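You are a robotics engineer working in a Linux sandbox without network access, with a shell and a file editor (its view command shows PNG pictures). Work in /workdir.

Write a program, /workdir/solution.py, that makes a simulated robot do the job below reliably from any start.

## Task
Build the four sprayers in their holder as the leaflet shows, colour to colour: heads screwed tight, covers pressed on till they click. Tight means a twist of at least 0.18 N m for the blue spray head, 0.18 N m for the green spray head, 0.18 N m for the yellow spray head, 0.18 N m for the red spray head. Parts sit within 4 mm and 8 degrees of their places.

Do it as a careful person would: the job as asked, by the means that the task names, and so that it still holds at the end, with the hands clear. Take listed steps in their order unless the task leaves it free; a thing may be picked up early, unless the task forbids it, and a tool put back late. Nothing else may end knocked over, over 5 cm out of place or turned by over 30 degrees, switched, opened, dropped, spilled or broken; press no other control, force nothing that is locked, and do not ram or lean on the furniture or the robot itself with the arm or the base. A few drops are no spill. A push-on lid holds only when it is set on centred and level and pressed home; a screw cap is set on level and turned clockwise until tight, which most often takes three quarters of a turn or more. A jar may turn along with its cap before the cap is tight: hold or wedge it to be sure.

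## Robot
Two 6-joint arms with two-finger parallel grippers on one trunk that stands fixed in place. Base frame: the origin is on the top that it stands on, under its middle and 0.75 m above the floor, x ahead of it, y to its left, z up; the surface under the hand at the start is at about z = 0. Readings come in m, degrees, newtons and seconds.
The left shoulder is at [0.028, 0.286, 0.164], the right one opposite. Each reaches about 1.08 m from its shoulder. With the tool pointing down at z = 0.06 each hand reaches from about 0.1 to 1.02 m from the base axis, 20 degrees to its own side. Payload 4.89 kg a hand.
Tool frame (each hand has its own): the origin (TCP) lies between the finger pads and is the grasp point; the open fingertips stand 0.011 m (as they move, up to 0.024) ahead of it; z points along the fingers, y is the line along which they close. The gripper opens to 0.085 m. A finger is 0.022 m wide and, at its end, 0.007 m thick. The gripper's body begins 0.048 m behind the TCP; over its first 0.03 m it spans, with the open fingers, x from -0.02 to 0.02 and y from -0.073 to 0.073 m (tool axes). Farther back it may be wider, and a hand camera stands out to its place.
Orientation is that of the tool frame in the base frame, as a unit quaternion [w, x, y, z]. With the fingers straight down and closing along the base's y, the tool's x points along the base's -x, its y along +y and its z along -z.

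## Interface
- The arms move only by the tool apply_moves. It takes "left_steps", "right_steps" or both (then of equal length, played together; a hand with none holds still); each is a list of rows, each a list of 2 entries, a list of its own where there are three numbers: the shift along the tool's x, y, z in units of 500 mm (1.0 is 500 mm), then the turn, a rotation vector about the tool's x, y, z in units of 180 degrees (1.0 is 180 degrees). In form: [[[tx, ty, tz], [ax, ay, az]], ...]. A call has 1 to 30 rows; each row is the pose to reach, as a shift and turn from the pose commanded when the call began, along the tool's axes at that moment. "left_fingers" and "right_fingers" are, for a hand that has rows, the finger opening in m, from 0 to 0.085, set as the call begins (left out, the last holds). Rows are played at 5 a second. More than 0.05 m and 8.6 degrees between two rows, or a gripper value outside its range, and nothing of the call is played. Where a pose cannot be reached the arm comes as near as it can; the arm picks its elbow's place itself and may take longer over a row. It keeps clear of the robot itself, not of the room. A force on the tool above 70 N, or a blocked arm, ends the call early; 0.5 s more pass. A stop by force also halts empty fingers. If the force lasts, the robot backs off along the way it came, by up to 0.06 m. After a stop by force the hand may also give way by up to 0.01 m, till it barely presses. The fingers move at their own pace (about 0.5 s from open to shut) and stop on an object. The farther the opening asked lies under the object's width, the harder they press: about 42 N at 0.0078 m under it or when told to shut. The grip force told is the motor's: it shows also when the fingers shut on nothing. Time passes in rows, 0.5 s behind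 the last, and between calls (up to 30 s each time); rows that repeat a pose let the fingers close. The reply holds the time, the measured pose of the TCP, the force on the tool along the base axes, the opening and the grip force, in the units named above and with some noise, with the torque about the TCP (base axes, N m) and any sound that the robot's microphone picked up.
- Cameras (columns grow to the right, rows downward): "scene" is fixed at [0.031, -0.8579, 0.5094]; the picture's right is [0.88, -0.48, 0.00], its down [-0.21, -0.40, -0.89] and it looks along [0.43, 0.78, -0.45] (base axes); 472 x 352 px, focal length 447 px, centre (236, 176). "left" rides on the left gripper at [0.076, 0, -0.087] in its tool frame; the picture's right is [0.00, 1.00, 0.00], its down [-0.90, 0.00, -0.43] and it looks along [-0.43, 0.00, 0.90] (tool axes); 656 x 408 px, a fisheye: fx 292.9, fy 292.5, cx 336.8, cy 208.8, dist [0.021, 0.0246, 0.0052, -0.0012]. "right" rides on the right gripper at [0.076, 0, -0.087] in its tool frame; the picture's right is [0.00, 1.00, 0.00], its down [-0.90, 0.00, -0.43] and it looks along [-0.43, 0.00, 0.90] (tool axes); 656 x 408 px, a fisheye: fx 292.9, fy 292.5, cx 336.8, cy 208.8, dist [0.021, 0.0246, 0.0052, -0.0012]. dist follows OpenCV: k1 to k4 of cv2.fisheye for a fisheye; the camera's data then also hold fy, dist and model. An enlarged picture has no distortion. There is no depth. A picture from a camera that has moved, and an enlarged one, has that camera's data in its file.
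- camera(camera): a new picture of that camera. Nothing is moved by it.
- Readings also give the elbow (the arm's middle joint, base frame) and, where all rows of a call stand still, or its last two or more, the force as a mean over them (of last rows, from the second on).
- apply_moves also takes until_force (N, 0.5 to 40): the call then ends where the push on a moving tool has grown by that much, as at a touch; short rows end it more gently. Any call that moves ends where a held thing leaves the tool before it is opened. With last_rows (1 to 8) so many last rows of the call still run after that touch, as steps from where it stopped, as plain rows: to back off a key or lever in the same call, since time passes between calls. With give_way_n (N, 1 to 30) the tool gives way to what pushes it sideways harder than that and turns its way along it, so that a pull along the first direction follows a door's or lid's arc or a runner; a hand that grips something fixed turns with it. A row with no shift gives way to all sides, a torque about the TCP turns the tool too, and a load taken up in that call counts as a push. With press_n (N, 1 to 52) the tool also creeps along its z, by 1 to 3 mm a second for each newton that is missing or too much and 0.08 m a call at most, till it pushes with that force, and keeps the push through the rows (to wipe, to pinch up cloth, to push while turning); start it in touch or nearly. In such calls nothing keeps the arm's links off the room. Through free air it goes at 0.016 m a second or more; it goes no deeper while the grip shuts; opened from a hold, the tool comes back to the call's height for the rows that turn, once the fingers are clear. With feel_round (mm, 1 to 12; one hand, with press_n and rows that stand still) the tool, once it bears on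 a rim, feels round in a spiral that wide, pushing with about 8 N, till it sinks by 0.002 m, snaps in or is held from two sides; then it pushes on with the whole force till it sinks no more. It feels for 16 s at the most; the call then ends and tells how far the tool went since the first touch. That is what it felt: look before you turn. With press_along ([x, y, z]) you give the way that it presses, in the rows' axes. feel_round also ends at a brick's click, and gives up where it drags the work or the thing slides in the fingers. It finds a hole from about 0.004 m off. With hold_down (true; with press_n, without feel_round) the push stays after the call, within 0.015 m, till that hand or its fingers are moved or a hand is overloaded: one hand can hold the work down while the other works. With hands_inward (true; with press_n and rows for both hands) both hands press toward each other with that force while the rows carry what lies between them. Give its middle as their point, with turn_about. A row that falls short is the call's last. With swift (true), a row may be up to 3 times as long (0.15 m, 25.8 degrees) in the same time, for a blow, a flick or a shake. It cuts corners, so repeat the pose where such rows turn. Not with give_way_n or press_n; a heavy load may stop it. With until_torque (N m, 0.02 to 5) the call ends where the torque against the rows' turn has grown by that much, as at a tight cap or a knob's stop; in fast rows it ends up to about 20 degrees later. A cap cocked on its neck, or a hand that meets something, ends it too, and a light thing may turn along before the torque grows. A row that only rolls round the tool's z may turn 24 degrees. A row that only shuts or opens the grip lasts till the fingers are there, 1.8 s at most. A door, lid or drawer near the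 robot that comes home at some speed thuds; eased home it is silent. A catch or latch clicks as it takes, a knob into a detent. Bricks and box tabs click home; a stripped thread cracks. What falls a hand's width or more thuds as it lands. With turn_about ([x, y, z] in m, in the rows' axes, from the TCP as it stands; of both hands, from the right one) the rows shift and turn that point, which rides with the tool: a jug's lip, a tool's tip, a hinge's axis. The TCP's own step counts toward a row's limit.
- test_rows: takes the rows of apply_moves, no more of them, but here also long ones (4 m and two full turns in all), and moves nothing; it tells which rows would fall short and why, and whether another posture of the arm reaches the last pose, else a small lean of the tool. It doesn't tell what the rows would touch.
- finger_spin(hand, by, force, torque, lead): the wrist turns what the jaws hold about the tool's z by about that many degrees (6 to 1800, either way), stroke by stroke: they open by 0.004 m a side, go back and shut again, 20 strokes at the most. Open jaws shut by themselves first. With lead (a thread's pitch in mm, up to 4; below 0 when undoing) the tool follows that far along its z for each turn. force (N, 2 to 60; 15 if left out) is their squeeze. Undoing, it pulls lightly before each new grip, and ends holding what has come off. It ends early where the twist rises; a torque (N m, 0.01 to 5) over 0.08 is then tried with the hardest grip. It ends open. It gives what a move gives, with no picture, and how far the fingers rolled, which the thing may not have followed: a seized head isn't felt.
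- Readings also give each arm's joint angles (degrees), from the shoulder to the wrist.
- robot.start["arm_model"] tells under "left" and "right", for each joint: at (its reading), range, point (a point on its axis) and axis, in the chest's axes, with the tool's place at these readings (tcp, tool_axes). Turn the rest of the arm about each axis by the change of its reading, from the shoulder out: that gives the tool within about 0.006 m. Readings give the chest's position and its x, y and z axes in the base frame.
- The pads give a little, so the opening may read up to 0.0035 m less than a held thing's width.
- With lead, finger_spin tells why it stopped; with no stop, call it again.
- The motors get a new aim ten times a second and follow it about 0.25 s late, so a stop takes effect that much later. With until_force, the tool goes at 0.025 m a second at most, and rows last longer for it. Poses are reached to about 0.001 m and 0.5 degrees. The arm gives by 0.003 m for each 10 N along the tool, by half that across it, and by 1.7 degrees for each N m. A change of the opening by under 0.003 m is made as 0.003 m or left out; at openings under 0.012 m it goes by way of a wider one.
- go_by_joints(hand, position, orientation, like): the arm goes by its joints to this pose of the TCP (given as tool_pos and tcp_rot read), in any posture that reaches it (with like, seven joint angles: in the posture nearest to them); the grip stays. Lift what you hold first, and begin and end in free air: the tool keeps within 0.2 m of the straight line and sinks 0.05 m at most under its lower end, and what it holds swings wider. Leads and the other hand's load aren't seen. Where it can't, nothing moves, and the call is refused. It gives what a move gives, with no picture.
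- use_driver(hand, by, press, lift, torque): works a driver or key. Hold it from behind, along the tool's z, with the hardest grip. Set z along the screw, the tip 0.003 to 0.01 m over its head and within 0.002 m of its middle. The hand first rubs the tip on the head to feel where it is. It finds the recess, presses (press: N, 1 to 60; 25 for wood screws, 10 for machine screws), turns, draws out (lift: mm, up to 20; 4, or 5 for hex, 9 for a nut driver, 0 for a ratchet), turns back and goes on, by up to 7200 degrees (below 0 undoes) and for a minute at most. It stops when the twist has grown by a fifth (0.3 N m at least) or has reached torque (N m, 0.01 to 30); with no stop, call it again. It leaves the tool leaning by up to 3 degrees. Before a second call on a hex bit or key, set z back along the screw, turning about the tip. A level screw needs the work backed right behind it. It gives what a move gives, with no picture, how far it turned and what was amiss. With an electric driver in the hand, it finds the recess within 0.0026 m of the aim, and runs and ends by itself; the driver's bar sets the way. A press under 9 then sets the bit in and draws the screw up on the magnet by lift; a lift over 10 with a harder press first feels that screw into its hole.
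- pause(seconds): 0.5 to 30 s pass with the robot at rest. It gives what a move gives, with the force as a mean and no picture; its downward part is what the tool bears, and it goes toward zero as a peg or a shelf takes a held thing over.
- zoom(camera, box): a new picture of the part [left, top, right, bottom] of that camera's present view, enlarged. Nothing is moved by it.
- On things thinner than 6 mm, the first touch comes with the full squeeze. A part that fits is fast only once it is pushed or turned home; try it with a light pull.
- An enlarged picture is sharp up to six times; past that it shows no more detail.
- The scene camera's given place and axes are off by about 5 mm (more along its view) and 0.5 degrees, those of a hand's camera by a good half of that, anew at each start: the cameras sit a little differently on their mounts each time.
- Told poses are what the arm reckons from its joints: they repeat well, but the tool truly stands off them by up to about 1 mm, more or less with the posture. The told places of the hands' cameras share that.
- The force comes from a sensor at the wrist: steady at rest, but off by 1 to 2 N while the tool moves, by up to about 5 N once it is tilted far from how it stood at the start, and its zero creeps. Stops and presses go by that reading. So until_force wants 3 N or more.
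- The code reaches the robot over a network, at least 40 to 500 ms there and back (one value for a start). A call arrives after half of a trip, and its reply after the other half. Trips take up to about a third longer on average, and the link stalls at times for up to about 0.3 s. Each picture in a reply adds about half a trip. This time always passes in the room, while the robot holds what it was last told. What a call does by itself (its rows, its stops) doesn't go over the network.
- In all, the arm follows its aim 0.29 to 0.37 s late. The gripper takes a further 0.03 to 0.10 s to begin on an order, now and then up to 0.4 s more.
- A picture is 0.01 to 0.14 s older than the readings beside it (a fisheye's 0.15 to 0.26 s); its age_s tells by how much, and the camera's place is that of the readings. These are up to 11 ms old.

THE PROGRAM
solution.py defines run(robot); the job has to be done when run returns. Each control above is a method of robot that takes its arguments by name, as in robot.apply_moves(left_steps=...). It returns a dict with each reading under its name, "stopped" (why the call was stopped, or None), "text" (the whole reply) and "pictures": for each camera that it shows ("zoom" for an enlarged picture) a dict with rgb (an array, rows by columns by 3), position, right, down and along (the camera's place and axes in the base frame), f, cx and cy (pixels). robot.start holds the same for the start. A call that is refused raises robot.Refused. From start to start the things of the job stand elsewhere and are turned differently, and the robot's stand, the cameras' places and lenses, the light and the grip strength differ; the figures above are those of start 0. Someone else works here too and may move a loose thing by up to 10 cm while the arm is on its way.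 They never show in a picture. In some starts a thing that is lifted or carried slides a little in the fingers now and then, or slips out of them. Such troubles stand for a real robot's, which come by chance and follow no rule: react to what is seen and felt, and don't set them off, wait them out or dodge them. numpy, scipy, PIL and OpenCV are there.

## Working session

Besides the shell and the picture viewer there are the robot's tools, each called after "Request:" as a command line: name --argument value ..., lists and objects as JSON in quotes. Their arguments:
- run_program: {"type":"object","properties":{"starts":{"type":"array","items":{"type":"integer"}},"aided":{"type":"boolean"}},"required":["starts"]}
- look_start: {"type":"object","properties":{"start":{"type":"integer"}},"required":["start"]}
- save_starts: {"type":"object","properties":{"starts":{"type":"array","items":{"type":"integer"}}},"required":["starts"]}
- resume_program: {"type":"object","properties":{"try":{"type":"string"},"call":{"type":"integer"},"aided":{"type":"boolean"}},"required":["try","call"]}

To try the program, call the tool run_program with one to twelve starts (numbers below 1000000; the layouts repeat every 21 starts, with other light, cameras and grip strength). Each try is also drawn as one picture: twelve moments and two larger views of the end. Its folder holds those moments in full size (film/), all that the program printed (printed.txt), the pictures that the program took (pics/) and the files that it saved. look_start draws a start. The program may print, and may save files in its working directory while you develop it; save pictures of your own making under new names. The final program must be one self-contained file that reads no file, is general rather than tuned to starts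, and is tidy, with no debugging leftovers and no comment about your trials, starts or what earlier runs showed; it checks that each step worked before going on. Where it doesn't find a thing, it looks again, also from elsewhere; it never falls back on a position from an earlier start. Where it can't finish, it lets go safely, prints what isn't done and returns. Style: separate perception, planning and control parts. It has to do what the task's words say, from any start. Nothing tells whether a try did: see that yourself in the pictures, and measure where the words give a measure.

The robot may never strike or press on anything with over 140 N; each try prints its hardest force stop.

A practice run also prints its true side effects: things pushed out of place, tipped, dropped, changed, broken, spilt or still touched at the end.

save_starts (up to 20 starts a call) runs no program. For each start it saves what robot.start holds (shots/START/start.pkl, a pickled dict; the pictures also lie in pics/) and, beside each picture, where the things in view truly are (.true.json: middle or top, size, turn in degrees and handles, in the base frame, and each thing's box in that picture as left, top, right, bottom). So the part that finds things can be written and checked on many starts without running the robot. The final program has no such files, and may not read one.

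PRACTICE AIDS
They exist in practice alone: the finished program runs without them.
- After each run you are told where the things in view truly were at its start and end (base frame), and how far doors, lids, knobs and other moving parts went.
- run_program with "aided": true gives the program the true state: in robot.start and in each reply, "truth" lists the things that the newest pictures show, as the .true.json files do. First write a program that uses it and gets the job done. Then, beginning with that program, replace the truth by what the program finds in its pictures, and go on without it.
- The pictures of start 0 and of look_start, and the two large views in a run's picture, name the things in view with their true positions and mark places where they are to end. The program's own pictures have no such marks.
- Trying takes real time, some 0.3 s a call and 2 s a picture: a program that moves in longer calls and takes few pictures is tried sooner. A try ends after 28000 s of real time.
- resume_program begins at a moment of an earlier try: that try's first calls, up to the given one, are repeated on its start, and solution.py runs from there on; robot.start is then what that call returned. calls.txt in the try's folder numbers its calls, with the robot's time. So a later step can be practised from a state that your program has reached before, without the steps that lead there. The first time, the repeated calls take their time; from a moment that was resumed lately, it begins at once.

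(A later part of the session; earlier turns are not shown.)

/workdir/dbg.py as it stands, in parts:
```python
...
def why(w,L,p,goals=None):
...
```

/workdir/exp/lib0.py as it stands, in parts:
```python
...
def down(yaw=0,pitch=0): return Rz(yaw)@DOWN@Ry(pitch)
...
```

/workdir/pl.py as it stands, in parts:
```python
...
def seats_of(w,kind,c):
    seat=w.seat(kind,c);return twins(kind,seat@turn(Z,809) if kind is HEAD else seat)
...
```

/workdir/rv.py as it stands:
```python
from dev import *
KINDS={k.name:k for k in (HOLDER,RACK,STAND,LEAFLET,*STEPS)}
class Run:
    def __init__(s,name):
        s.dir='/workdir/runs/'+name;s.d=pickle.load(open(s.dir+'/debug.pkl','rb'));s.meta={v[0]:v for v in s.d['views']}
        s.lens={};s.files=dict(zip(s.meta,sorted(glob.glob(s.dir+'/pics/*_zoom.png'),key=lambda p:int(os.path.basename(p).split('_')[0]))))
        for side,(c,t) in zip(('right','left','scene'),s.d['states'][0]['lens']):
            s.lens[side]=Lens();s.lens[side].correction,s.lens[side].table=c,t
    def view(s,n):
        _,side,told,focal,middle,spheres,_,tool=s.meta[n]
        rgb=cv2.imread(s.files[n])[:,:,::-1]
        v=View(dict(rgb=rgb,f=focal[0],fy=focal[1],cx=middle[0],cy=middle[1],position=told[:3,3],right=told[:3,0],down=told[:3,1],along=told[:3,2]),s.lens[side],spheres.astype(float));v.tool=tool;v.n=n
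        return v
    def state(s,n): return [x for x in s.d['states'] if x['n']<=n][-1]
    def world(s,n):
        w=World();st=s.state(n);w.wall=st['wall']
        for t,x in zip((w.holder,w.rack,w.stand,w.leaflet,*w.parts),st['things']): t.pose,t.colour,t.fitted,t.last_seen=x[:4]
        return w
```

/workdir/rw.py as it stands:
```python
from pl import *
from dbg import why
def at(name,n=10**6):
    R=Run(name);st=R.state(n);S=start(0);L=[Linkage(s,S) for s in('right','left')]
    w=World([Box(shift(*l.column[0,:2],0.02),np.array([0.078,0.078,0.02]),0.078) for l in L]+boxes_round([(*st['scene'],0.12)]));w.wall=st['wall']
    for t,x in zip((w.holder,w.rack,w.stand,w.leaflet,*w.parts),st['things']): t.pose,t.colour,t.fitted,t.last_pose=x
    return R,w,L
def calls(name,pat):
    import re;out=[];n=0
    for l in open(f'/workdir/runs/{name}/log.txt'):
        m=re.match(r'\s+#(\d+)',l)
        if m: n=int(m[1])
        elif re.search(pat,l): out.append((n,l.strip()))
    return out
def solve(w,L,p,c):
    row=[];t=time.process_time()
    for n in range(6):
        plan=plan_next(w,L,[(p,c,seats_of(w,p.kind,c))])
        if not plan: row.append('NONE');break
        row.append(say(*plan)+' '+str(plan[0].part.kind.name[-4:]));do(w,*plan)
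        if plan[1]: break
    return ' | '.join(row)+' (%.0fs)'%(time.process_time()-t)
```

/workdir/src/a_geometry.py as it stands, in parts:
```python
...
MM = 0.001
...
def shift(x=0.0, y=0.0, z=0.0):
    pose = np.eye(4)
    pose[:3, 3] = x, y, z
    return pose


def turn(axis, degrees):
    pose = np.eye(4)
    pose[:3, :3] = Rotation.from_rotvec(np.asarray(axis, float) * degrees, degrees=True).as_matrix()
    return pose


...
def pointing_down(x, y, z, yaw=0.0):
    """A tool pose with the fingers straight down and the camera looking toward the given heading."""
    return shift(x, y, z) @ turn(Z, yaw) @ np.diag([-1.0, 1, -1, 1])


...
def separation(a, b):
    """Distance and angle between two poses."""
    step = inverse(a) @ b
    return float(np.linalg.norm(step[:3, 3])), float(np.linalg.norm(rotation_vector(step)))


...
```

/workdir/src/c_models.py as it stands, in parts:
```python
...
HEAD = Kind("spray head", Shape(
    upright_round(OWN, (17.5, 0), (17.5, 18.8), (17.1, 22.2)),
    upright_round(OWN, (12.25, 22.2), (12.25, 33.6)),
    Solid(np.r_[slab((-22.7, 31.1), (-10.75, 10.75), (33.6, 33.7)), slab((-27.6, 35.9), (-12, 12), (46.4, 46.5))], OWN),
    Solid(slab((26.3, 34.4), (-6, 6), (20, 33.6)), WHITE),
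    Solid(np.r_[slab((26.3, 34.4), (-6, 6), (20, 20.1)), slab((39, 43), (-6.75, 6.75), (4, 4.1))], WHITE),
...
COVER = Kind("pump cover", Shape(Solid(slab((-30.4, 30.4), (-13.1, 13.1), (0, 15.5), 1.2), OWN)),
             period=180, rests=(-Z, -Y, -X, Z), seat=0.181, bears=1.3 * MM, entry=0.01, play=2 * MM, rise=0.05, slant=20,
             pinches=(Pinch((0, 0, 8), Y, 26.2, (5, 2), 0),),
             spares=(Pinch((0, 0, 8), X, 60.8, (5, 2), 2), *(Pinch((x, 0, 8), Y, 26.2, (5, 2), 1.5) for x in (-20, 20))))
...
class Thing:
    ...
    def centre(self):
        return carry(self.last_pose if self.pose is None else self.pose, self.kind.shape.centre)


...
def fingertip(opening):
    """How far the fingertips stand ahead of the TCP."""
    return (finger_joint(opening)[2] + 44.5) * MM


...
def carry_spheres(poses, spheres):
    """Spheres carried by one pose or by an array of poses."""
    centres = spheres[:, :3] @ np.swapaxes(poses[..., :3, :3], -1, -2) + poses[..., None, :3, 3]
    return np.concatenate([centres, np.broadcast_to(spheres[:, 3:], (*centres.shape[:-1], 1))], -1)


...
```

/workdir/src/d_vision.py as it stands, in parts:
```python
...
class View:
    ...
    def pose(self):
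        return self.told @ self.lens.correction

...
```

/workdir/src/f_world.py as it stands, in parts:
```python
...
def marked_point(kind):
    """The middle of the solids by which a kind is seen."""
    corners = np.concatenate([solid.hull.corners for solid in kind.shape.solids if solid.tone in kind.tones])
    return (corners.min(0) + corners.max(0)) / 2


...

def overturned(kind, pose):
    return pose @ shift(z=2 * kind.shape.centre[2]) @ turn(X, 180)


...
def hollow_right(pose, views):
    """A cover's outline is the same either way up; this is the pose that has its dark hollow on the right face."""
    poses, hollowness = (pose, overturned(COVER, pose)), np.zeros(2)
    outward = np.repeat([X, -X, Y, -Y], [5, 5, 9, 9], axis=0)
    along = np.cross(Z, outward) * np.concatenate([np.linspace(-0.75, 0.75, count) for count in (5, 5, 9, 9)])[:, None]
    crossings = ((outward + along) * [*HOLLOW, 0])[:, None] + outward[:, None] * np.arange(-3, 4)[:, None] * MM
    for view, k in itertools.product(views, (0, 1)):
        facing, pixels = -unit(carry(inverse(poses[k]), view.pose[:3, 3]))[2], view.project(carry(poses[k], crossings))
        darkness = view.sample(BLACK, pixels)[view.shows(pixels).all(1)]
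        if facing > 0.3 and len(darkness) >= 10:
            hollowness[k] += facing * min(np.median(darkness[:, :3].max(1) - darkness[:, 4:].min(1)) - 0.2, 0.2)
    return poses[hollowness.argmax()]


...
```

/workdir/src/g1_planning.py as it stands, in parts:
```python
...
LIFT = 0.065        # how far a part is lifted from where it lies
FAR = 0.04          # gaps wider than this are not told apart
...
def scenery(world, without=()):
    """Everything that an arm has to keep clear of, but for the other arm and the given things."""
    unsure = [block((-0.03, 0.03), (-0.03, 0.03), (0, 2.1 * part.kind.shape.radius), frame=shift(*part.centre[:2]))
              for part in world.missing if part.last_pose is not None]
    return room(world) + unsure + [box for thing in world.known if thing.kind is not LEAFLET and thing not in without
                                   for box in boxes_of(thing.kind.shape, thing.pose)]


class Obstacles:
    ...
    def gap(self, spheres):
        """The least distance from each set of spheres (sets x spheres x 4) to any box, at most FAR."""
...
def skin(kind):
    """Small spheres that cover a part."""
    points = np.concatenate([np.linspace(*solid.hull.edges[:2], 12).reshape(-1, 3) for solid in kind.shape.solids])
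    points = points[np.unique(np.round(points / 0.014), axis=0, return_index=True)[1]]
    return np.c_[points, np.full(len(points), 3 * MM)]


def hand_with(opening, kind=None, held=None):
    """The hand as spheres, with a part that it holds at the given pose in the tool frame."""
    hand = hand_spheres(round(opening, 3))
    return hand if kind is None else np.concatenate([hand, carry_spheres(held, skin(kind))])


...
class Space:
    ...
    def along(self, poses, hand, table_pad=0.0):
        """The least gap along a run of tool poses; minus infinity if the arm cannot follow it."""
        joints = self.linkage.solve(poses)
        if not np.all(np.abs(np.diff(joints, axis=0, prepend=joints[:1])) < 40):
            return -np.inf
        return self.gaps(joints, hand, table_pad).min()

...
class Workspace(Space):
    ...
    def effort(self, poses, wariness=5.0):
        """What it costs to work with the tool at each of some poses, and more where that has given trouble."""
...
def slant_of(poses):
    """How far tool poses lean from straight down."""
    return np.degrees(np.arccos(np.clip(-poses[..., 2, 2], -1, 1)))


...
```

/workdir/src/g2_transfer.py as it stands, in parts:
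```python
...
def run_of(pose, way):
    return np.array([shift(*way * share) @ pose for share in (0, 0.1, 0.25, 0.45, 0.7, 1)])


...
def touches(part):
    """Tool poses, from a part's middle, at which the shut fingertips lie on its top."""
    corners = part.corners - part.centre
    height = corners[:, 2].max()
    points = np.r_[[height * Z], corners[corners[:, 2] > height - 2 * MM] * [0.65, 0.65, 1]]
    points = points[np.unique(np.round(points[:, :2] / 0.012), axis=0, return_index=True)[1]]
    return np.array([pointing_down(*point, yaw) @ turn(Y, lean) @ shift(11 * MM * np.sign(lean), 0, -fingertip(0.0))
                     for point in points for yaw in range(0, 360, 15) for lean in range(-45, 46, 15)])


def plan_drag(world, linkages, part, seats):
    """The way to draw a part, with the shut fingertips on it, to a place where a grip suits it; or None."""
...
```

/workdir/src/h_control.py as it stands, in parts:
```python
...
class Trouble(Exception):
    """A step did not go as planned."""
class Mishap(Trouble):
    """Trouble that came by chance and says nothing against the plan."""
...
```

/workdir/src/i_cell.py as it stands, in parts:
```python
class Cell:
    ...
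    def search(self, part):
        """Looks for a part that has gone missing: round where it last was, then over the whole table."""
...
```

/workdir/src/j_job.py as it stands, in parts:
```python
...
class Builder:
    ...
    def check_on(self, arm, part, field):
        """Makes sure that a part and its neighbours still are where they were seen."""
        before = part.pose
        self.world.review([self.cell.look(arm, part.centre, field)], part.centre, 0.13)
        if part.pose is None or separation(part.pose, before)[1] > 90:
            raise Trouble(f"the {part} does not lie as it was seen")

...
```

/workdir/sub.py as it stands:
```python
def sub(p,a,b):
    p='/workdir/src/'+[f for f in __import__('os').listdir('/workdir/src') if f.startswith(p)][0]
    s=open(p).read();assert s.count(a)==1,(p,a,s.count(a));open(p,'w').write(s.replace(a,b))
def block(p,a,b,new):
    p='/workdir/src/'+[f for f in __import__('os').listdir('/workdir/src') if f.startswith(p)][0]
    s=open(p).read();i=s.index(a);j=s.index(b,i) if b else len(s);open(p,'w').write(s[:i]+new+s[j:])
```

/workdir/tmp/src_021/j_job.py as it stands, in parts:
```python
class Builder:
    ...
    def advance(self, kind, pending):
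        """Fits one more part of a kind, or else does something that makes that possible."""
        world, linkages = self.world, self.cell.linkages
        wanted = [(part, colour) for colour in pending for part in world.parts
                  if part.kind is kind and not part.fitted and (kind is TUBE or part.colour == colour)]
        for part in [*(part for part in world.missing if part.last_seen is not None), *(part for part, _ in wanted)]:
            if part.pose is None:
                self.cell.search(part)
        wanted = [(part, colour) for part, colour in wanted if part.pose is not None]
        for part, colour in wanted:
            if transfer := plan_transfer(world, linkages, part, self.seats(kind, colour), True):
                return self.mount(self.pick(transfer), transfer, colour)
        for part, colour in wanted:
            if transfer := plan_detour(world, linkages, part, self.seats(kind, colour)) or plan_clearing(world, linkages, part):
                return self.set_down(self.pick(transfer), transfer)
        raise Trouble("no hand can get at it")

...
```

```bash
cd /workdir && sed -n 1,234p src/g1_planning.py
```

```text
# ======================================================================
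# Planning
# ======================================================================

# An obstacle: a box about the origin of its pose, with rounded upright edges, grown by pad.
Box = namedtuple("Box", "pose half corner pad", defaults=(0.0, 0.0))

LIFT = 0.065        # how far a part is lifted from where it lies
FAR = 0.04          # gaps wider than this are not told apart
TRAVEL_GAP = 0.025  # kept from everything on the way from place to place
LOW_GAP = 0.02      # the same for a part that is carried low, so that it would not fall far
LINK_GAP = 0.012    # kept between the arm's links and everything
SELF_GAP = 0.028    # the robot keeps its own parts this far apart, whatever it is told
COLUMN_GAP = 0.043  # and a hand this far from the column of its own arm
ARM_PAD = 0.022     # the other arm is taken to be this much thicker, for the same reason
COLUMN_PAD = 0.037  # and so is the column that it stands on


def block(x, y, z, pad=0.0, frame=np.eye(4)):
    low, high = np.array([x, y, z], float).T
    return Box(frame @ shift(*(low + high) / 2), (high - low) / 2, 0.0, pad)


def boxes_of(shape, pose):
    return [Box(pose @ shift(*solid.centre), solid.half, solid.corner) for solid in shape.solids]


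def boxes_round(spheres, pad=0.0):
    return [Box(shift(*sphere[:3]), np.zeros(3), 0.0, sphere[3] + pad) for sphere in spheres]


MAST = [Box(shift(z=0.05), np.array([0.053, 0.053, 0.05]), 0.053, 0.002),
        block((-0.12, 0.088), (-0.03, 0.03), (0.07, 0.105), 0.004),
        block((-0.02, 0.02), (-0.02, 0.02), (0, 0.9), 0.015, shift(z=0.1) @ turn(Y, -14)),
        block((-0.3, -0.05), (-0.08, 0.08), (0.8, 1.0))]


def room(world):
    """The furniture, and the space that is left alone because it is not looked into."""
    boxes = [*MAST, *world.fixtures, block((-2, 2), (world.wall, 2), (-1, 2)), block((-2, -0.3), (-2, 2), (-1, 2)),
             block((-2, 2), (-2, -0.72), (-1, 0.38))]
    foot = world.leaflet.pose
    if foot is None:
        return boxes + [block((0.45, 2), (-2, 2), (-1, 0.27))]
    across = (-0.212, 0.212)
    return boxes + [block((0, 0.1), across, (0, 0.312), 0.004, foot @ LEAFLET_LEAN),
                    block((0, 0.2), across, (0, 0.004), 0.002, foot),
                    block((0.2, 2), (-2, 2), (-1, 0.28), 0.0, foot)]


def scenery(world, without=()):
    """Everything that an arm has to keep clear of, but for the other arm and the given things."""
    unsure = [block((-0.03, 0.03), (-0.03, 0.03), (0, 2.1 * part.kind.shape.radius), frame=shift(*part.centre[:2]))
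              for part in world.missing if part.last_pose is not None]
    return room(world) + unsure + [box for thing in world.known if thing.kind is not LEAFLET and thing not in without
                                   for box in boxes_of(thing.kind.shape, thing.pose)]


class Obstacles:
    def __init__(self, boxes):
        poses, self.half, self.corner, self.pad = map(np.array, zip(*boxes))
        self.axes, self.centres = poses[:, :3, :3], poses[:, :3, 3]
        self.extent = np.einsum("bij,bj->bi", np.abs(self.axes), self.half) + self.pad[:, None] + FAR

    def gap(self, spheres):
        """The least distance from each set of spheres (sets x spheres x 4) to any box, at most FAR."""
        centres, radii = spheres[..., :3], spheres[..., 3:]
        low, high = (centres - radii).min(1)[:, None], (centres + radii).max(1)[:, None]
        sets, box = np.nonzero(np.all((low < self.centres + self.extent) & (high > self.centres - self.extent), -1))
        beyond = np.abs((centres[sets] - self.centres[box, None]) @ self.axes[box]) - self.half[box, None]
        corner = self.corner[box, None]
        level = self._outside(beyond[..., 0] + corner, beyond[..., 1] + corner) - corner
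        distance = (self._outside(level, beyond[..., 2]) - radii[sets, :, 0]).min(1) - self.pad[box]
        gaps = np.full(len(spheres), FAR)
        np.minimum.at(gaps, sets, distance)
        return gaps

    @staticmethod
    def _outside(a, b):
        return np.hypot(np.maximum(a, 0), np.maximum(b, 0)) + np.minimum(np.maximum(a, b), 0)


def sphere_gap(a, b):
    """The least distance between two sets of spheres, for each of their leading rows."""
    squares = (a[..., :3] ** 2).sum(-1)[..., None] + (b[..., :3] ** 2).sum(-1)[..., None, :]
    distance = np.sqrt(np.maximum(squares - 2 * a[..., :3] @ np.swapaxes(b[..., :3], -1, -2), 0))
    return (distance - a[..., 3, None] - b[..., None, :, 3]).min((-1, -2))


@lru_cache(maxsize=None)
def skin(kind):
    """Small spheres that cover a part."""
    points = np.concatenate([np.linspace(*solid.hull.edges[:2], 12).reshape(-1, 3) for solid in kind.shape.solids])
    points = points[np.unique(np.round(points / 0.014), axis=0, return_index=True)[1]]
    return np.c_[points, np.full(len(points), 3 * MM)]


def hand_with(opening, kind=None, held=None):
    """The hand as spheres, with a part that it holds at the given pose in the tool frame."""
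    hand = hand_spheres(round(opening, 3))
    return hand if kind is None else np.concatenate([hand, carry_spheres(held, skin(kind))])


def underside(poses, hand):
    """The height of the lowest point of a hand at each of some tool poses."""
    spheres = carry_spheres(poses, hand)
    return (spheres[..., 2] - spheres[..., 3]).min(-1)


class Space:
    """Where one arm can be and go among some obstacles."""

    def __init__(self, linkage, boxes):
        self.linkage, self.obstacles = linkage, Obstacles(boxes)

    def gaps(self, joints, hand, table_pad=0.0):
        """The hand's distance from the nearest thing for each row of joint angles; below zero if a link is too near."""
        upper, fore, wrist = self.linkage.spheres(joints)
        hand = carry_spheres(self.linkage.pose(joints), hand)
        links = np.min([wrist[..., 2].min(1) - 0.06, *(self.obstacles.gap(part) for part in (upper, fore, wrist))], axis=0)
        own = np.minimum(sphere_gap(wrist, upper), sphere_gap(hand, np.concatenate([upper, fore], 1)))
        column = sphere_gap(np.concatenate([wrist, hand], 1), self.linkage.column)
        links = np.min([links - LINK_GAP, own - SELF_GAP, column - COLUMN_GAP], axis=0)
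        gaps = np.minimum(self.obstacles.gap(hand), (hand[..., 2] - hand[..., 3]).min(1) - table_pad)
        return np.where(links < 0, np.minimum(links, gaps), gaps)

    def along(self, poses, hand, table_pad=0.0):
        """The least gap along a run of tool poses; minus infinity if the arm cannot follow it."""
        joints = self.linkage.solve(poses)
        if not np.all(np.abs(np.diff(joints, axis=0, prepend=joints[:1])) < 40):
            return -np.inf
        return self.gaps(joints, hand, table_pad).min()

    def rests(self, hand, roll=0.0):
        """The postures in which the arm can wait out of the other one's way."""
        rests = np.array([[pan, lift, bend, lift + bend, 90, roll] for pan in range(-90, 151, 15)
                          for lift, bend in ((0, 85), (-20, 85), (-30, 115), (-5, 50), (-25, 70), (10, 25))], float)
        return rests[self.gaps(rests, hand) > TRAVEL_GAP]

    def reach(self, pose, way, hand, gap=4 * MM):
        """How much of a straight way (base axes) the hand can go from a pose, as the pose where it then is."""
        poses = np.array([shift(*way * share) @ pose for share in np.linspace(0, 1, int(np.linalg.norm(way) / 0.015) + 2)])
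        joints = self.linkage.solve(poses)
        free = np.logical_and.accumulate(np.all(np.abs(np.diff(joints, axis=0, prepend=joints[:1])) < 15, axis=1))
        gaps = self.gaps(joints[free], hand)
        return poses[max(np.logical_and.accumulate(gaps >= min(gap, gaps[:1].sum() - MM)).sum() - 1, 0)]

    def route(self, start, goal, hand, low=False):
        """Joint angles to pass through in straight lines from start to goal, or None. A low route keeps near the table."""
        ends = np.array([start, goal])
        return (low and self._search(ends, hand, LOW_GAP, True) or self._search(ends, hand, TRAVEL_GAP)
                or self._search(ends, hand, TRAVEL_GAP / 2) or self._overhead(ends, hand))

    def _overhead(self, ends, hand):
        """A way between two postures in tight places: straight up from the one and straight down to the other."""
        up, down = ([end, *self.linkage.solve(straight(pose, self.reach(pose, 0.18 * Z, hand, 2 * MM), 0.05))]
                    for end, pose in zip(ends, self.linkage.pose(ends)))
        middle = self._search(np.array([up[-1], down[-1]]), hand, TRAVEL_GAP / 2)
        return middle and [*up, *middle[1:-1], *down[::-1]]

    def _search(self, ends, hand, gap, low=False):
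        """The cheapest way between two postures that keeps a gap from everything, but for near its ends."""
        points, allowed = self.linkage.pose(ends)[:, :3, 3], self.gaps(ends, hand) - 2 * MM

        def free(joints):
            away = np.linalg.norm(self.linkage.pose(joints)[:, None, :3, 3] - points, axis=2)
            return self.gaps(joints, hand) >= np.minimum((allowed + 0.2 * np.maximum(away - 0.02, 0)).min(1), gap)

        def passable(a, b):
            joints = np.linspace(a, b, int(np.abs(a - b).max() / 1.5) + 2)
            return free(joints[2::6]).all() and free(joints).all()

        if not low and passable(*ends):
            return list(ends)
        nodes = np.concatenate([self._waypoints(ends), self._low_waypoints(ends, hand)]) if low else self._waypoints(ends)
        nodes = nodes[np.all((nodes > self.linkage.LOW) & (nodes < self.linkage.HIGH), axis=1)]
        nodes = np.concatenate([ends, nodes[free(nodes)]])
        height = np.clip(underside(self.linkage.pose(nodes), hand) - 0.04, 0, 0.2) * low
        cost = np.linalg.norm((nodes[:, None] - nodes) * [1, 1.5, 1, 0.4, 0.4, 0.2], axis=2) * (1 + 25 * (height + height[:, None])) + 15
        known = set()
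        for _ in range(600):
            previous = dijkstra(cost, indices=1, return_predecessors=True)[1]
            if previous[0] < 0:
                break
            path = [0]
            while path[-1] != 1:
                path.append(previous[path[-1]])
            for a, b in zip(path, path[1:]):
                if (a, b) not in known and not passable(nodes[a], nodes[b]):
                    cost[a, b] = cost[b, a] = 0
                    break
                known.add((a, b))
            else:
                return list(nodes[path])
        return None

    def _waypoints(self, ends):
        """Postures worth passing through: above and round both ends, and with the fingers down over the table."""
        ways = [rise * Z for rise in (0.05, 0.12, 0.22)] + [0.07 * Z + 0.09 * side for side in (X, -X, Y, -Y)]
        near = self.linkage.solve([shift(*way) @ pose for pose in self.linkage.pose(ends) for way in ways])
        raised = [end - [0, lift, 0, lift * level, 0, 0] for end in ends for lift in (8, 20) for level in (0, 1)]
        over = self.linkage.solve([pointing_down(x, y, z) for x in (0.2, 0.33, 0.46) for y in np.linspace(-0.45, 0.45, 7)
                                   for z in (0.3, 0.45)])
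        over[:, 5] = ends[:, 5].mean()
        return np.concatenate([near, raised, over])

    def _low_waypoints(self, ends, hand):
        """Postures just over the table round both ends and between them, and round the goal at its own height."""
        poses = self.linkage.pose(ends)
        start, goal = poses[:, :3, 3] * [1, 1, 0]
        sides = np.array([turn(Z, angle)[:3, 0] for angle in range(0, 360, 45)])
        porches = np.concatenate([goal + radius * sides for radius in (0.08, 0.15)])
        spots = np.concatenate([porches, *(point + 0.1 * sides for point in (start, (start + goal) / 2))])
        nodes = [shift(*spot - goal) @ poses[1] for spot in porches]
        for pose, place, bottom in zip(poses, (start, goal), underside(poses, hand)):
            nodes += [shift(*spot - place + (height - bottom) * Z) @ pose for spot in spots for height in (0.042, 0.085)]
        return self.linkage.solve(nodes)


class Workspace(Space):
    """Where one arm can work while the other one waits out of its way."""

    def __init__(self, world, linkages, linkage, without=()):
        self.world, self.other = world, linkages[linkage is linkages[0]]
        super().__init__(linkage, scenery(world, without) + boxes_round(self.other.column, COLUMN_PAD))

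    @cached_property
    def _berths(self):
        return self.other.bulk(Space(self.other, scenery(self.world)).rests(hand_with(0.085)))

    def crowding(self, pose):
        """A cost that grows as the tool at a pose and just above it leaves the other arm less room to wait in."""
```

```bash
cd /workdir && cat > ps.py <<'E'
import glob,re,sys,collections
S=collections.defaultdict(list)
for f in sorted(glob.glob('runs/0*/log.txt')):
    if int(f[5:8])<int(sys.argv[1]): continue
    for blk in open(f).read().split('== advance')[1:]:
        m=re.search(r'-- pick (.*?) \[(.*?)\] (\w+) cost (\S+) slant (\d+) w (\d+) open (\d+).* to \[(.*?)\]',blk)
        if not m or '-- DROP' in blk: continue
        t=re.search(r'!! TROUBLE (.*)',blk);t=t[1] if t else ''
        k='ok' if not t else 'close' if 'did not close' in t else 'slip' if 'slipped' in t else 'met' if 'met some' in t else 'held' if 'not held' in t else 'lie' if 'not lie' in t else 'way' if 'way' in t else 'seat' if 'seat' in t else t[-25:]
        z=int(m[2].split()[2]);kind=m[1].split()[-1]
        S[kind,int(m[6]),'lying' if (kind in('bottle','tube') and z<60) or (kind=='head' and z<26) else '',min(int(m[5])+4,59)//15*15].append((k,f[5:-8]))
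for k in sorted(S):
    c=collections.Counter(x[0] for x in S[k]);print(k,dict(c),[x[1].replace('_start','/') for x in S[k] if x[0] not in('ok','way','lie')][:6])
E
python ps.py 39
```

```text
('bottle', 44, '', 0) {'ok': 186, 'is no longer where it was': 2, 'held': 1, 'lie': 3} ['039/12', '042/37', '042/37']
('bottle', 44, 'lying', 30) {'ok': 1} []
('bottle', 56, '', 0) {'ok': 10} []
('bottle', 56, 'lying', 30) {'ok': 3} []
('cover', 26, '', 0) {'ok': 163, 'is no longer where it was': 2, 'seat': 15, 'slip': 2, 'lie': 1} ['039/3', '039/7', '042/39', '042/39', '042/39', '042/39']
('cover', 26, '', 15) {'ok': 3, 'seat': 3} ['042/39', '042/39', '042/40']
('cover', 26, '', 30) {'ok': 6, 'met': 13} ['039/7', '039/7', '039/7', '039/7', '039/7', '039/7']
('cover', 26, '', 45) {'ok': 2, 'way': 1} []
('cover', 61, '', 0) {'ok': 13, 'e is now the measured one': 1, 'lie': 1} ['039/15']
('cover', 61, '', 15) {'ok': 8, 'slip': 1} ['042/38']
('cover', 61, '', 30) {'ok': 11, 'close': 1} ['052/91']
('head', 24, '', 0) {'ok': 181, 'slip': 6, 'way': 1, 'is no longer where it was': 2, 'seat': 2, 'lie': 2} ['039/12', '039/14', '039/9', '042/39', '045/33', '045/56']
('head', 24, '', 15) {'ok': 7} []
('head', 24, '', 30) {'ok': 2} []
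('head', 24, '', 45) {'ok': 1} []
('head', 57, 'lying', 0) {'way': 1, 'ok': 2} []
('head', 57, 'lying', 15) {'ok': 3} []
('head', 78, '', 0) {'ok': 1} []
('head', 78, '', 15) {'slip': 1, 'ok': 4} ['042/38']
('head', 78, '', 30) {'ok': 1} []
('head', 78, 'lying', 0) {'ok': 20} []
('head', 78, 'lying', 15) {'ok': 1, 'way': 1} []
('head', 78, 'lying', 30) {'slip': 3, 'ok': 28, 'way': 3} ['039/14', '052/97', '052/99']
('head', 78, 'lying', 45) {'ok': 2, 'slip': 1} ['052/99']
('ring', 41, '', 0) {'ok': 178, 'is no longer where it was': 5, 'slip': 7, 'seat': 15, 'lie': 2, 'way': 1} ['039/12', '039/14', '042/34', '042/34', '042/37', '042/37']
('ring', 41, '', 15) {'met': 1, 'ok': 15} ['039/14']
('ring', 41, '', 30) {'ok': 2, 'the right arm fell short': 21} ['042/35', '042/35', '042/35', '042/35', '042/35', '042/35']
('ring', 41, '', 45) {'ok': 1} []
('tube', 5, '', 45) {'met': 1, 'ok': 1} ['045/56']
('tube', 5, 'lying', 0) {'ok': 6, 'close': 2, 'e is now the measured one': 3, 'is no longer where it was': 3, 'slip': 1} ['042/36', '042/36', '042/36', '042/36', '042/36', '042/36']
('tube', 5, 'lying', 15) {'met': 1, 'close': 2, 'ok': 7, 'slip': 1} ['042/36', '042/36', '052/99', '052/99']
('tube', 5, 'lying', 30) {'ok': 15, 'slip': 3, 'lie': 2, 'close': 1} ['052/92', '052/97', '052/99', '052/99']
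('tube', 5, 'lying', 45) {'met': 3} ['042/36', '050/66', '050/66']
('tube', 12, '', 0) {'ok': 161, 'slip': 4} ['039/9', '050/66', '050/70', '052/82']
('tube', 12, '', 30) {'ok': 1, 'slip': 1} ['042/35']
('tube', 12, 'lying', 30) {'close': 6, 'ok': 1, 'way': 1} ['042/28', '042/36', '042/36', '042/36', '042/40', '042/40']
('tube', 12, 'lying', 45) {'slip': 3, 'way': 3, 'close': 7, 'ok': 4, 'is no longer where it was': 1, 'met': 3} ['039/14', '042/28', '042/28', '042/28', '042/36', '042/36']
```

```bash
cd /workdir && for s in 90 82 89 96; do echo == $s; grep -nE "^-- (DROP|searched|drag)|GIVE UP|TROUBLE" runs/052_start$s/log.txt | cut -c1-150 | grep -B7 -A1 "GIVE UP"; cat runs/052_start$s/printed.txt | tail -2; done
```

```text
== 90
232:-- searched red bottle calls 58 NOT FOUND  | true [254 -133 45] tilt 116
247:-- DROP yellow bottle from [365 -200 156] height 83  w 0
248:!! TROUBLE the yellow bottle was dropped
261:-- searched yellow bottle calls 4 at [369 -198 112] tilt 0  | true [370 -198 111] tilt 0
325:-- DROP blue bottle from [445 -76 118] height 44  w 0
326:!! TROUBLE the blue bottle was dropped
340:-- searched blue bottle calls 9 at [444 -76 73] tilt 0  | true [444 -76 73] tilt 0
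478:!! GIVE UP ['red'] its bottle is nowhere to be seen
514:!! TROUBLE the green neck ring does not lie as it was seen
524:-- searched green neck ring calls 4 at [571 -421 5] tilt 0  | true [571 -421 6] tilt 0
550:!! GIVE UP ['blue'] no hand can get at its neck ring
567:-- DROP dip tube from [444 -217 154] height 79  w 0
Not fitted: red bottle, blue neck ring, red neck ring, blue dip tube, red dip tube, blue spray head, red spray head, blue pump cover, red pump cover.
calls 580 cpu 528
== 82
738:-- DROP blue spray head from [373 476 87] height 56  w 0
739:!! TROUBLE the blue spray head was dropped
748:-- searched blue spray head calls 4 at [420 495 22] tilt 101  | true [421 497 23] tilt 99
1189:-- DROP blue pump cover from [473 31 246] height 234 snapthud w 0
1190:!! TROUBLE the blue pump cover was dropped
1200:-- searched blue pump cover calls 5 at [443 181 13] tilt 90  | true [444 182 14] tilt 90
1211:!! TROUBLE the blue pump cover does not lie as it was seen
1214:!! GIVE UP ['blue'] no hand can get at its pump cover
Not fitted: blue pump cover.
calls 811 cpu 281
== 89
467:-- searched yellow spray head calls 5 at [468 -11 16] tilt 100  | true None
484:-- DROP green spray head from [343 49 216] height 188 thud w 0
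485:!! TROUBLE the green spray head was dropped
498:-- searched green spray head calls 6 at [338 38 67] tilt 0  | true [337 37 67] tilt 0
515:-- DROP blue spray head from [539 196 73] height 44  w 0
516:!! TROUBLE the blue spray head was dropped
524:-- searched blue spray head calls 4 at [564 203 16] tilt 100  | true [563 202 15] tilt 100
877:!! GIVE UP ['green'] no hand can get at its spray head
926:-- DROP yellow pump cover from [246 -217 121] height 113 thud w 0
Not fitted: green spray head, green pump cover.
calls 692 cpu 124
== 96
All four sprayers are built.
calls 706 cpu 133
```

```bash
cd /workdir && sed -n 60,232p runs/052_start90/log.txt | grep -nE "DROP|pick|detect" | cut -c1-200 | head -12; sed -n 1201,1214p runs/052_start82/log.txt | cut -c1-170; cat > t.py <<'E'
from rw import *
import cv2
ims=[]
for name,pat,k in (('052_start90','DROP red bottle',2),('052_start82','DROP blue pump cover',2),('052_start89','DROP green spray head',2)):
    R=Run(name);n=calls(name,pat)[0][0]
    ns=[m for m in R.meta if m>n][:k]
    ims+=[cv2.resize(R.view(m).rgb[:,:,::-1],(500,500)) for m in ns];print(name,ns)
cv2.imwrite('m.png',np.vstack([np.hstack(ims[0::2]),np.hstack(ims[1::2])]))
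E
OMP_NUM_THREADS=1 python t.py
```

```text
5:   detect 2 views: dip tube [472 -381 83] t0, dip tube [472 -381 83] t0
8:-- pick red bottle [454 17 73] left cost 0.2 slant 0 w 44 open 64 release 64 to [345.4 -235.0 6.2]
21:-- DROP red bottle from [350 -122 142] height 69  w 0
35:   detect 2 views: red bottle MISSING, red bottle MISSING, blue neck ring MISSING
41:   detect 3 views: red bottle MISSING, red bottle MISSING, blue neck ring MISSING
47:   detect 4 views: red bottle MISSING, red bottle MISSING, blue neck ring MISSING
77:   detect 12 views: red bottle MISSING, red bottle MISSING, blue neck ring MISSING
109:   detect 20 views: red bottle MISSING, red bottle MISSING, blue neck ring MISSING
141:   detect 28 views: red bottle MISSING, red bottle MISSING, blue neck ring [315 90 43] t73
172:   detect 34 views: red bottle MISSING, red bottle MISSING
== advance pump cover ['blue'] after call 805 cpu 248
-- pick blue pump cover [443 181 13] right cost 2.3 slant 0 w 61 open 81 release 81 to [196.1 106.7 13.1]
  #806 t2229 r 17 fingers=0.0808 [445.7 180.1 187.1] yaw 177.1 F [0.1 0.9 -0.8] Tz 0.00 w 80.6 0 q -131   
     off by [2.0 -0.9 0.1] 0.3 deg
  #807 zoom right
     fit blue pump cover 126/132 moved [0.5 -0.2 -0.0] [-1.1 0.2 0.5] ERR [-0.1 -1.2 -0.9] yaw 0.7 tilt 90.2/90
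  #808 t2232 r 4  [445.7 180.8 63.2] yaw 177.5 F [-0.3 0.6 -0.8] Tz 0.01 w 80.6 0 q -131   
     off by [1.4 -1.0 0.8] 0.3 deg
  #809 zoom right
     fit blue pump cover 132/132 moved [0.3 0.1 -0.0] [1.0 -0.7 -0.1] ERR [0.2 -1.1 -0.9] yaw 0.6 tilt 89.5/90
!! TROUBLE the blue pump cover does not lie as it was seen
  #810 t2235 r 5  [445.1 180.8 219.0] yaw 177.5 F [0.2 1.4 -0.7] Tz -0.02 w 80.6 0 q -131   
== advance pump cover ['blue'] after call 810 cpu 253
!! GIVE UP ['blue'] no hand can get at its pump cover
052_start90 [61, 63]
052_start82 [802, 805]
052_start89 [322, 325]
```

View /workdir/m.png

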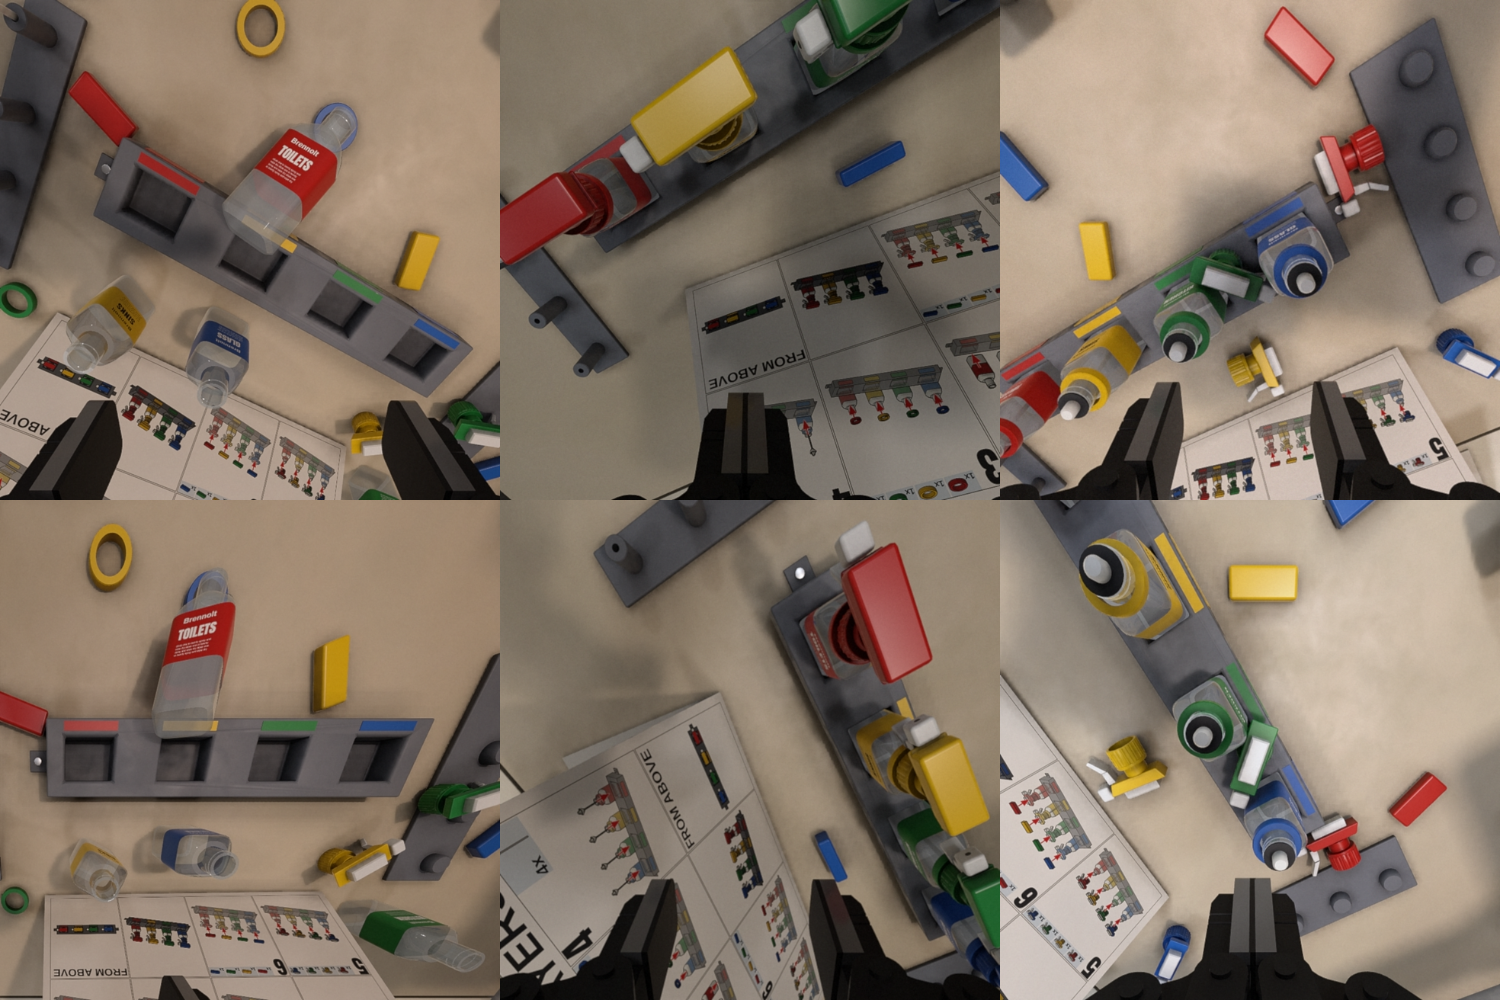

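```bash
cd /workdir && cat dbg.py; cat > t.py <<'E'
from rw import *
R,w,L=at('052_start82',810)
p=[p for p in w.parts if str(p)=='blue pump cover'][0];print(p.pose)
print(solve(w,L,p,'blue'))
R,w,L=at('052_start82',810)
p=[p for p in w.parts if str(p)=='blue pump cover'][0];why(w,L,p)
R,w,L=at('052_start89',calls('052_start89','GIVE UP')[0][0])
p=[p for p in w.parts if str(p)=='green spray head'][0];print(p.pose);why(w,L,p)
E
OMP_NUM_THREADS=1 python t.py 2>&1 | cut -c1-200
```

```text
from rv import *
import dev,collections
from tools import start
def setup(i,kind,c):
    w,_=world_of(i);st=start(i);L=[Linkage(s,st) for s in('right','left')]
    w.fixtures=[Box(shift(*l.column[0,:2],0.02),np.array([0.078,0.078,0.02]),0.078) for l in L]
    for k in STEPS:
        for cc in COLOURS[::-1]:
            p=[p for p in w.parts if p.kind is k and not p.fitted and p.colour in(cc,'')][0];seat=w.seat(k,cc)
            if (k,cc)==(kind,c): return w,L,p,twins(kind,seat@turn(Z,809) if kind is HEAD else seat)
            p.pose=seat;p.fitted=True;p.colour=cc
def why(w,L,p,goals=None):
    for l in L:
        sp=Workspace(w,L,l,(p,));C=collections.Counter();best=[]
        for g in grips(p.kind,False):
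            pose=p.pose@g.tool
            if slant_of(pose)>62 or abs(pose[2,1])>0.5: continue
            if not np.isfinite(l.solve(pose)[0]): C['ik']+=1;continue
            a=sp.along(run_of(pose,way_out(p,pose)),hand_with(min(g.width+0.007,0.085)),-FAR);b=sp.along(run_of(pose,LIFT*Z),hand_with(g.width),-FAR);cr=sp.crowding(pose)
            k='table' if underside(pose,hand_with(g.width))<0.0015 else 'ikrun' if np.isinf(a) or np.isinf(b) else 'coming' if a<LEAST_GAP else 'leaving' if b<LEAST_GAP else 'crowd' if np.isinf(cr) else 'ok%.0f'%(g.width*1000)
            C[k]+=1;best.append((round(min(a,b)*1000,1),k,round(slant_of(pose))))
        print(' pick',l.side,dict(C),sorted(best)[-3:])
        if goals is not None:
            C=collections.Counter()
            for g in grips(p.kind,False):
                for goal in goals:
                    e=goal@g.tool
                    if slant_of(e)>p.kind.slant+2 or g.width>0.05: continue
                    C['ik' if not np.isfinite(l.solve(e)[0]) else 'crowd' if np.isinf(sp.crowding(e)) else 'gap' if np.isinf(place_cost(sp,e,g.width,p.kind.rise).cost) else 'ok']+=1
            print(' place',l.side,dict(C))
if __name__=='__main__':
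  for a in ((2,HEAD,'red'),(7,COVER,'red'),(14,RING,'yellow')):
    w,L,p,s=setup(*a);print(a[0],p,p.centre,'tilt',angle_between(p.pose[:3,2],Z),'wall',w.wall,'holder',w.holder.pose[:2,3],[l.column for l in L]);why(w,L,p,s)
[[ 0.0417  0.0086 -0.9991  0.452 ]
 [ 0.9991 -0.0023  0.0417  0.1806]
 [-0.002  -1.     -0.0087  0.0132]
 [ 0.      0.      0.      1.    ]]
NONE (1s)
 pick right {'table': 34, 'coming': 50, 'ok61': 8} [(np.float64(15.3), 'ok61', 20), (np.float64(18.8), 'ok61', 20), (np.float64(19.3), 'ok61', 20)]
 pick left {'table': 26, 'coming': 46, 'ok61': 8, 'ik': 12} [(np.float64(15.3), 'ok61', 20), (np.float64(18.8), 'ok61', 20), (np.float64(19.3), 'ok61', 20)]
[[ 0.756  -0.6546 -0.      0.3295]
 [ 0.6546  0.756   0.      0.0307]
 [ 0.     -0.      1.      0.0387]
 [ 0.      0.      0.      1.    ]]
 pick right {'coming': 143, 'ik': 65} [(np.float64(-10.6), 'coming', 10), (np.float64(-10.4), 'coming', 20), (np.float64(-10.1), 'coming', 60)]
 pick left {'coming': 190, 'ikrun': 2, 'ik': 16} [(np.float64(-10.4), 'coming', 20), (np.float64(-10.4), 'coming', 20), (np.float64(-10.1), 'coming', 60)]
```

```bash
cd /workdir && cat > t.py <<'E'
from sub import *
sub('f_','poses, hollowness = (pose, overturned(COVER, pose)), np.zeros(2)','poses, hollowness = (pose, overturned(COVER, pose)), np.zeros(2)')
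sub('f_','''def overturned(kind, pose):
    return pose @ shift(z=2 * kind.shape.centre[2]) @ turn(X, 180)''','''def overturned(kind, pose):
    """The pose with top and foot exchanged. A part that lies on its side keeps that side down."""
    return pose @ shift(z=2 * marked_point(kind)[2]) @ turn(Y if abs(pose[2, 1]) > 0.7 else X, 180)''')
sub('j_','''        if part.pose is None or separation(part.pose, before)[1] > 90:
            raise Trouble(f"the {part} does not lie as it was seen")''','''        if part.pose is None:
            raise Trouble(f"the {part} does not show where it was seen")
        if separation(part.pose, before)[1] > 90:
            raise Mishap(f"the {part} lies the other way round")''')
E
python t.py; cat > t.py <<'E'
from rw import *
R,w,L=at('052_start89',calls('052_start89','GIVE UP')[0][0])
part=[p for p in w.parts if str(p)=='green spray head'][0];world=w;linkages=L
hand, others, tools = hand_with(0.0), Obstacles(scenery(world, (part,))), touches(part)
starts, choices = shift(*part.centre) @ tools, []
for space in (Workspace(world, linkages, linkage, (part,)) for linkage in linkages):
    e=space.effort(starts,np.inf);g=np.array([space.along(run_of(s, LIFT * Z), hand, -FAR) if np.isfinite(c) else -1 for s,c in zip(starts,e)])
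    print(len(starts),np.isfinite(e).sum(),np.sort(g)[-8:]*1000,[round(slant_of(starts[k])) for k in np.argsort(g)[-8:]])
ways = [length * turn(Z, angle)[:3, 0] for length in (0.05, 0.09) for angle in range(0, 360, 15)]
for way in ways: print((way*1000).round(),(others.gap(carry_spheres(run_of(shift(z=4 * MM) @ part.pose, way), skin(part.kind)))*1000).round(1)) if way[0]<-0.03 else 0
E
OMP_NUM_THREADS=1 python t.py 2>&1 | cut -c1-200
```

```text
672 640 [0.0512 0.0512 1.265  1.265  1.6713 1.6713 2.7308 2.7308] [0, 0, 15, 15, 15, 15, 15, 15]
672 635 [0.0512 0.0512 1.265  1.265  1.6713 1.6713 2.7308 2.7308] [0, 0, 15, 15, 15, 15, 15, 15]
[-35.  35.   0.] [ -3.   -7.8 -13.9 -21.  -19.9 -16.1]
[-43.  25.   0.] [ -3.   -7.1 -11.3 -16.3 -12.8  -8.2]
[-48.  13.   0.] [ -3.   -6.1  -8.3 -10.9  -8.7  -0.3]
[-50.   0.   0.] [-3.  -4.9 -5.  -5.1 -1.7  4.9]
[-48. -13.   0.] [-3.  -3.5 -1.8  0.6  0.6  4.9]
[-43. -25.   0.] [-3.  -2.3 -2.1 -0.6  0.6  2.1]
[-35. -35.   0.] [-3.  -3.4 -5.1 -6.1 -2.8 -4.1]
[-45.  78.   0.] [ -3.  -12.  -20.3 -23.7 -14.5   3.2]
[-64.  64.   0.] [ -3.  -11.4 -21.  -22.3  -6.9   7.5]
[-78.  45.   0.] [ -3.   -9.5 -16.3 -15.3   3.1  19.4]
[-87.  23.   0.] [ -3.   -7.4 -10.9  -4.9   5.9  27.6]
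[-90.   0.   0.] [-3.  -5.  -5.1  0.9  7.1 30.5]
[-87. -23.   0.] [-3.  -2.7  0.6  0.9  6.  27.6]
[-78. -45.   0.] [-3.  -1.  -0.6  0.6  4.9 19.5]
[-64. -64.   0.] [-3.  -2.9 -6.1 -2.8 -0.8  7.6]
[-45. -78.   0.] [ -3.   -5.2 -11.9 -10.4 -14.   -6.3]
```

```bash
cd /workdir && cat > t.py <<'E'
from sub import *
sub('g2','''    return np.array([pointing_down(*point, yaw) @ turn(Y, lean) @ shift(11 * MM * np.sign(lean), 0, -fingertip(0.0))
                     for point in points for yaw in range(0, 360, 15) for lean in range(-45, 46, 15)])''','''    leans = ([turn(Y, lean) @ shift(11 * MM * np.sign(lean)) for lean in range(-45, 46, 15)]
             + [turn(X, lean) @ shift(0, -7 * MM * np.sign(lean)) for lean in (-40, -20, 20, 40)])
    return np.array([pointing_down(*point, yaw) @ lean @ shift(z=-fingertip(0.0))
                     for point in points for yaw in range(0, 360, 15) for lean in leans])''')
E
python t.py; cat > t.py <<'E'
from rw import *
R,w,L=at('052_start89',calls('052_start89','GIVE UP')[0][0])
p=[p for p in w.parts if str(p)=='green spray head'][0]
t=time.process_time();d=plan_drag(w,L,p,seats_of(w,HEAD,'green'));print(d and (d.linkage.side,d.tool,d.way),time.process_time()-t)
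R,w,L=at('052_start82',810)
p=[p for p in w.parts if str(p)=='blue pump cover'][0];p.pose=overturned(COVER,p.pose@shift(z=0.0155)@turn(X,180));print(solve(w,L,p,'blue'))
E
OMP_NUM_THREADS=1 python t.py 2>&1 | cut -c1-300;  grep -E "searched .* bottle" runs/0[345]*/log.txt | grep -v "tilt 0  | true .* tilt 0$" | cut -c1-170
```

```text
None 4.317449527
DOWN b:r 2.1 s1/0 w61+20 over | DOWN b:l 10.3 s30/60 w61+20 over | b:l 0.5 s0/0 w26+20 over (2s)
runs/042_start28/log.txt:-- searched yellow bottle calls 5 at [191 35 22] tilt 90  | true [190 36 22] tilt 90
runs/042_start28/log.txt:-- searched blue bottle calls 62 NOT FOUND  | true [329 -339 393] tilt 12
runs/042_start37/log.txt:-- searched yellow bottle calls 4 at [575 308 28] tilt 90  | true [575 308 28] tilt 90
runs/042_start37/log.txt:-- searched green bottle calls 5 at [326 282 37] tilt 94  | true [326 285 37] tilt 87
runs/042_start39/log.txt:-- searched yellow bottle calls 4 at [388 -95 109] tilt 5  | true [388 -95 111] tilt 4
runs/052_start89/log.txt:-- searched red bottle calls 6 at [457 -73 22] tilt 90  | true [456 -74 22] tilt 90
runs/052_start90/log.txt:-- searched red bottle calls 58 NOT FOUND  | true [254 -133 45] tilt 116
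```

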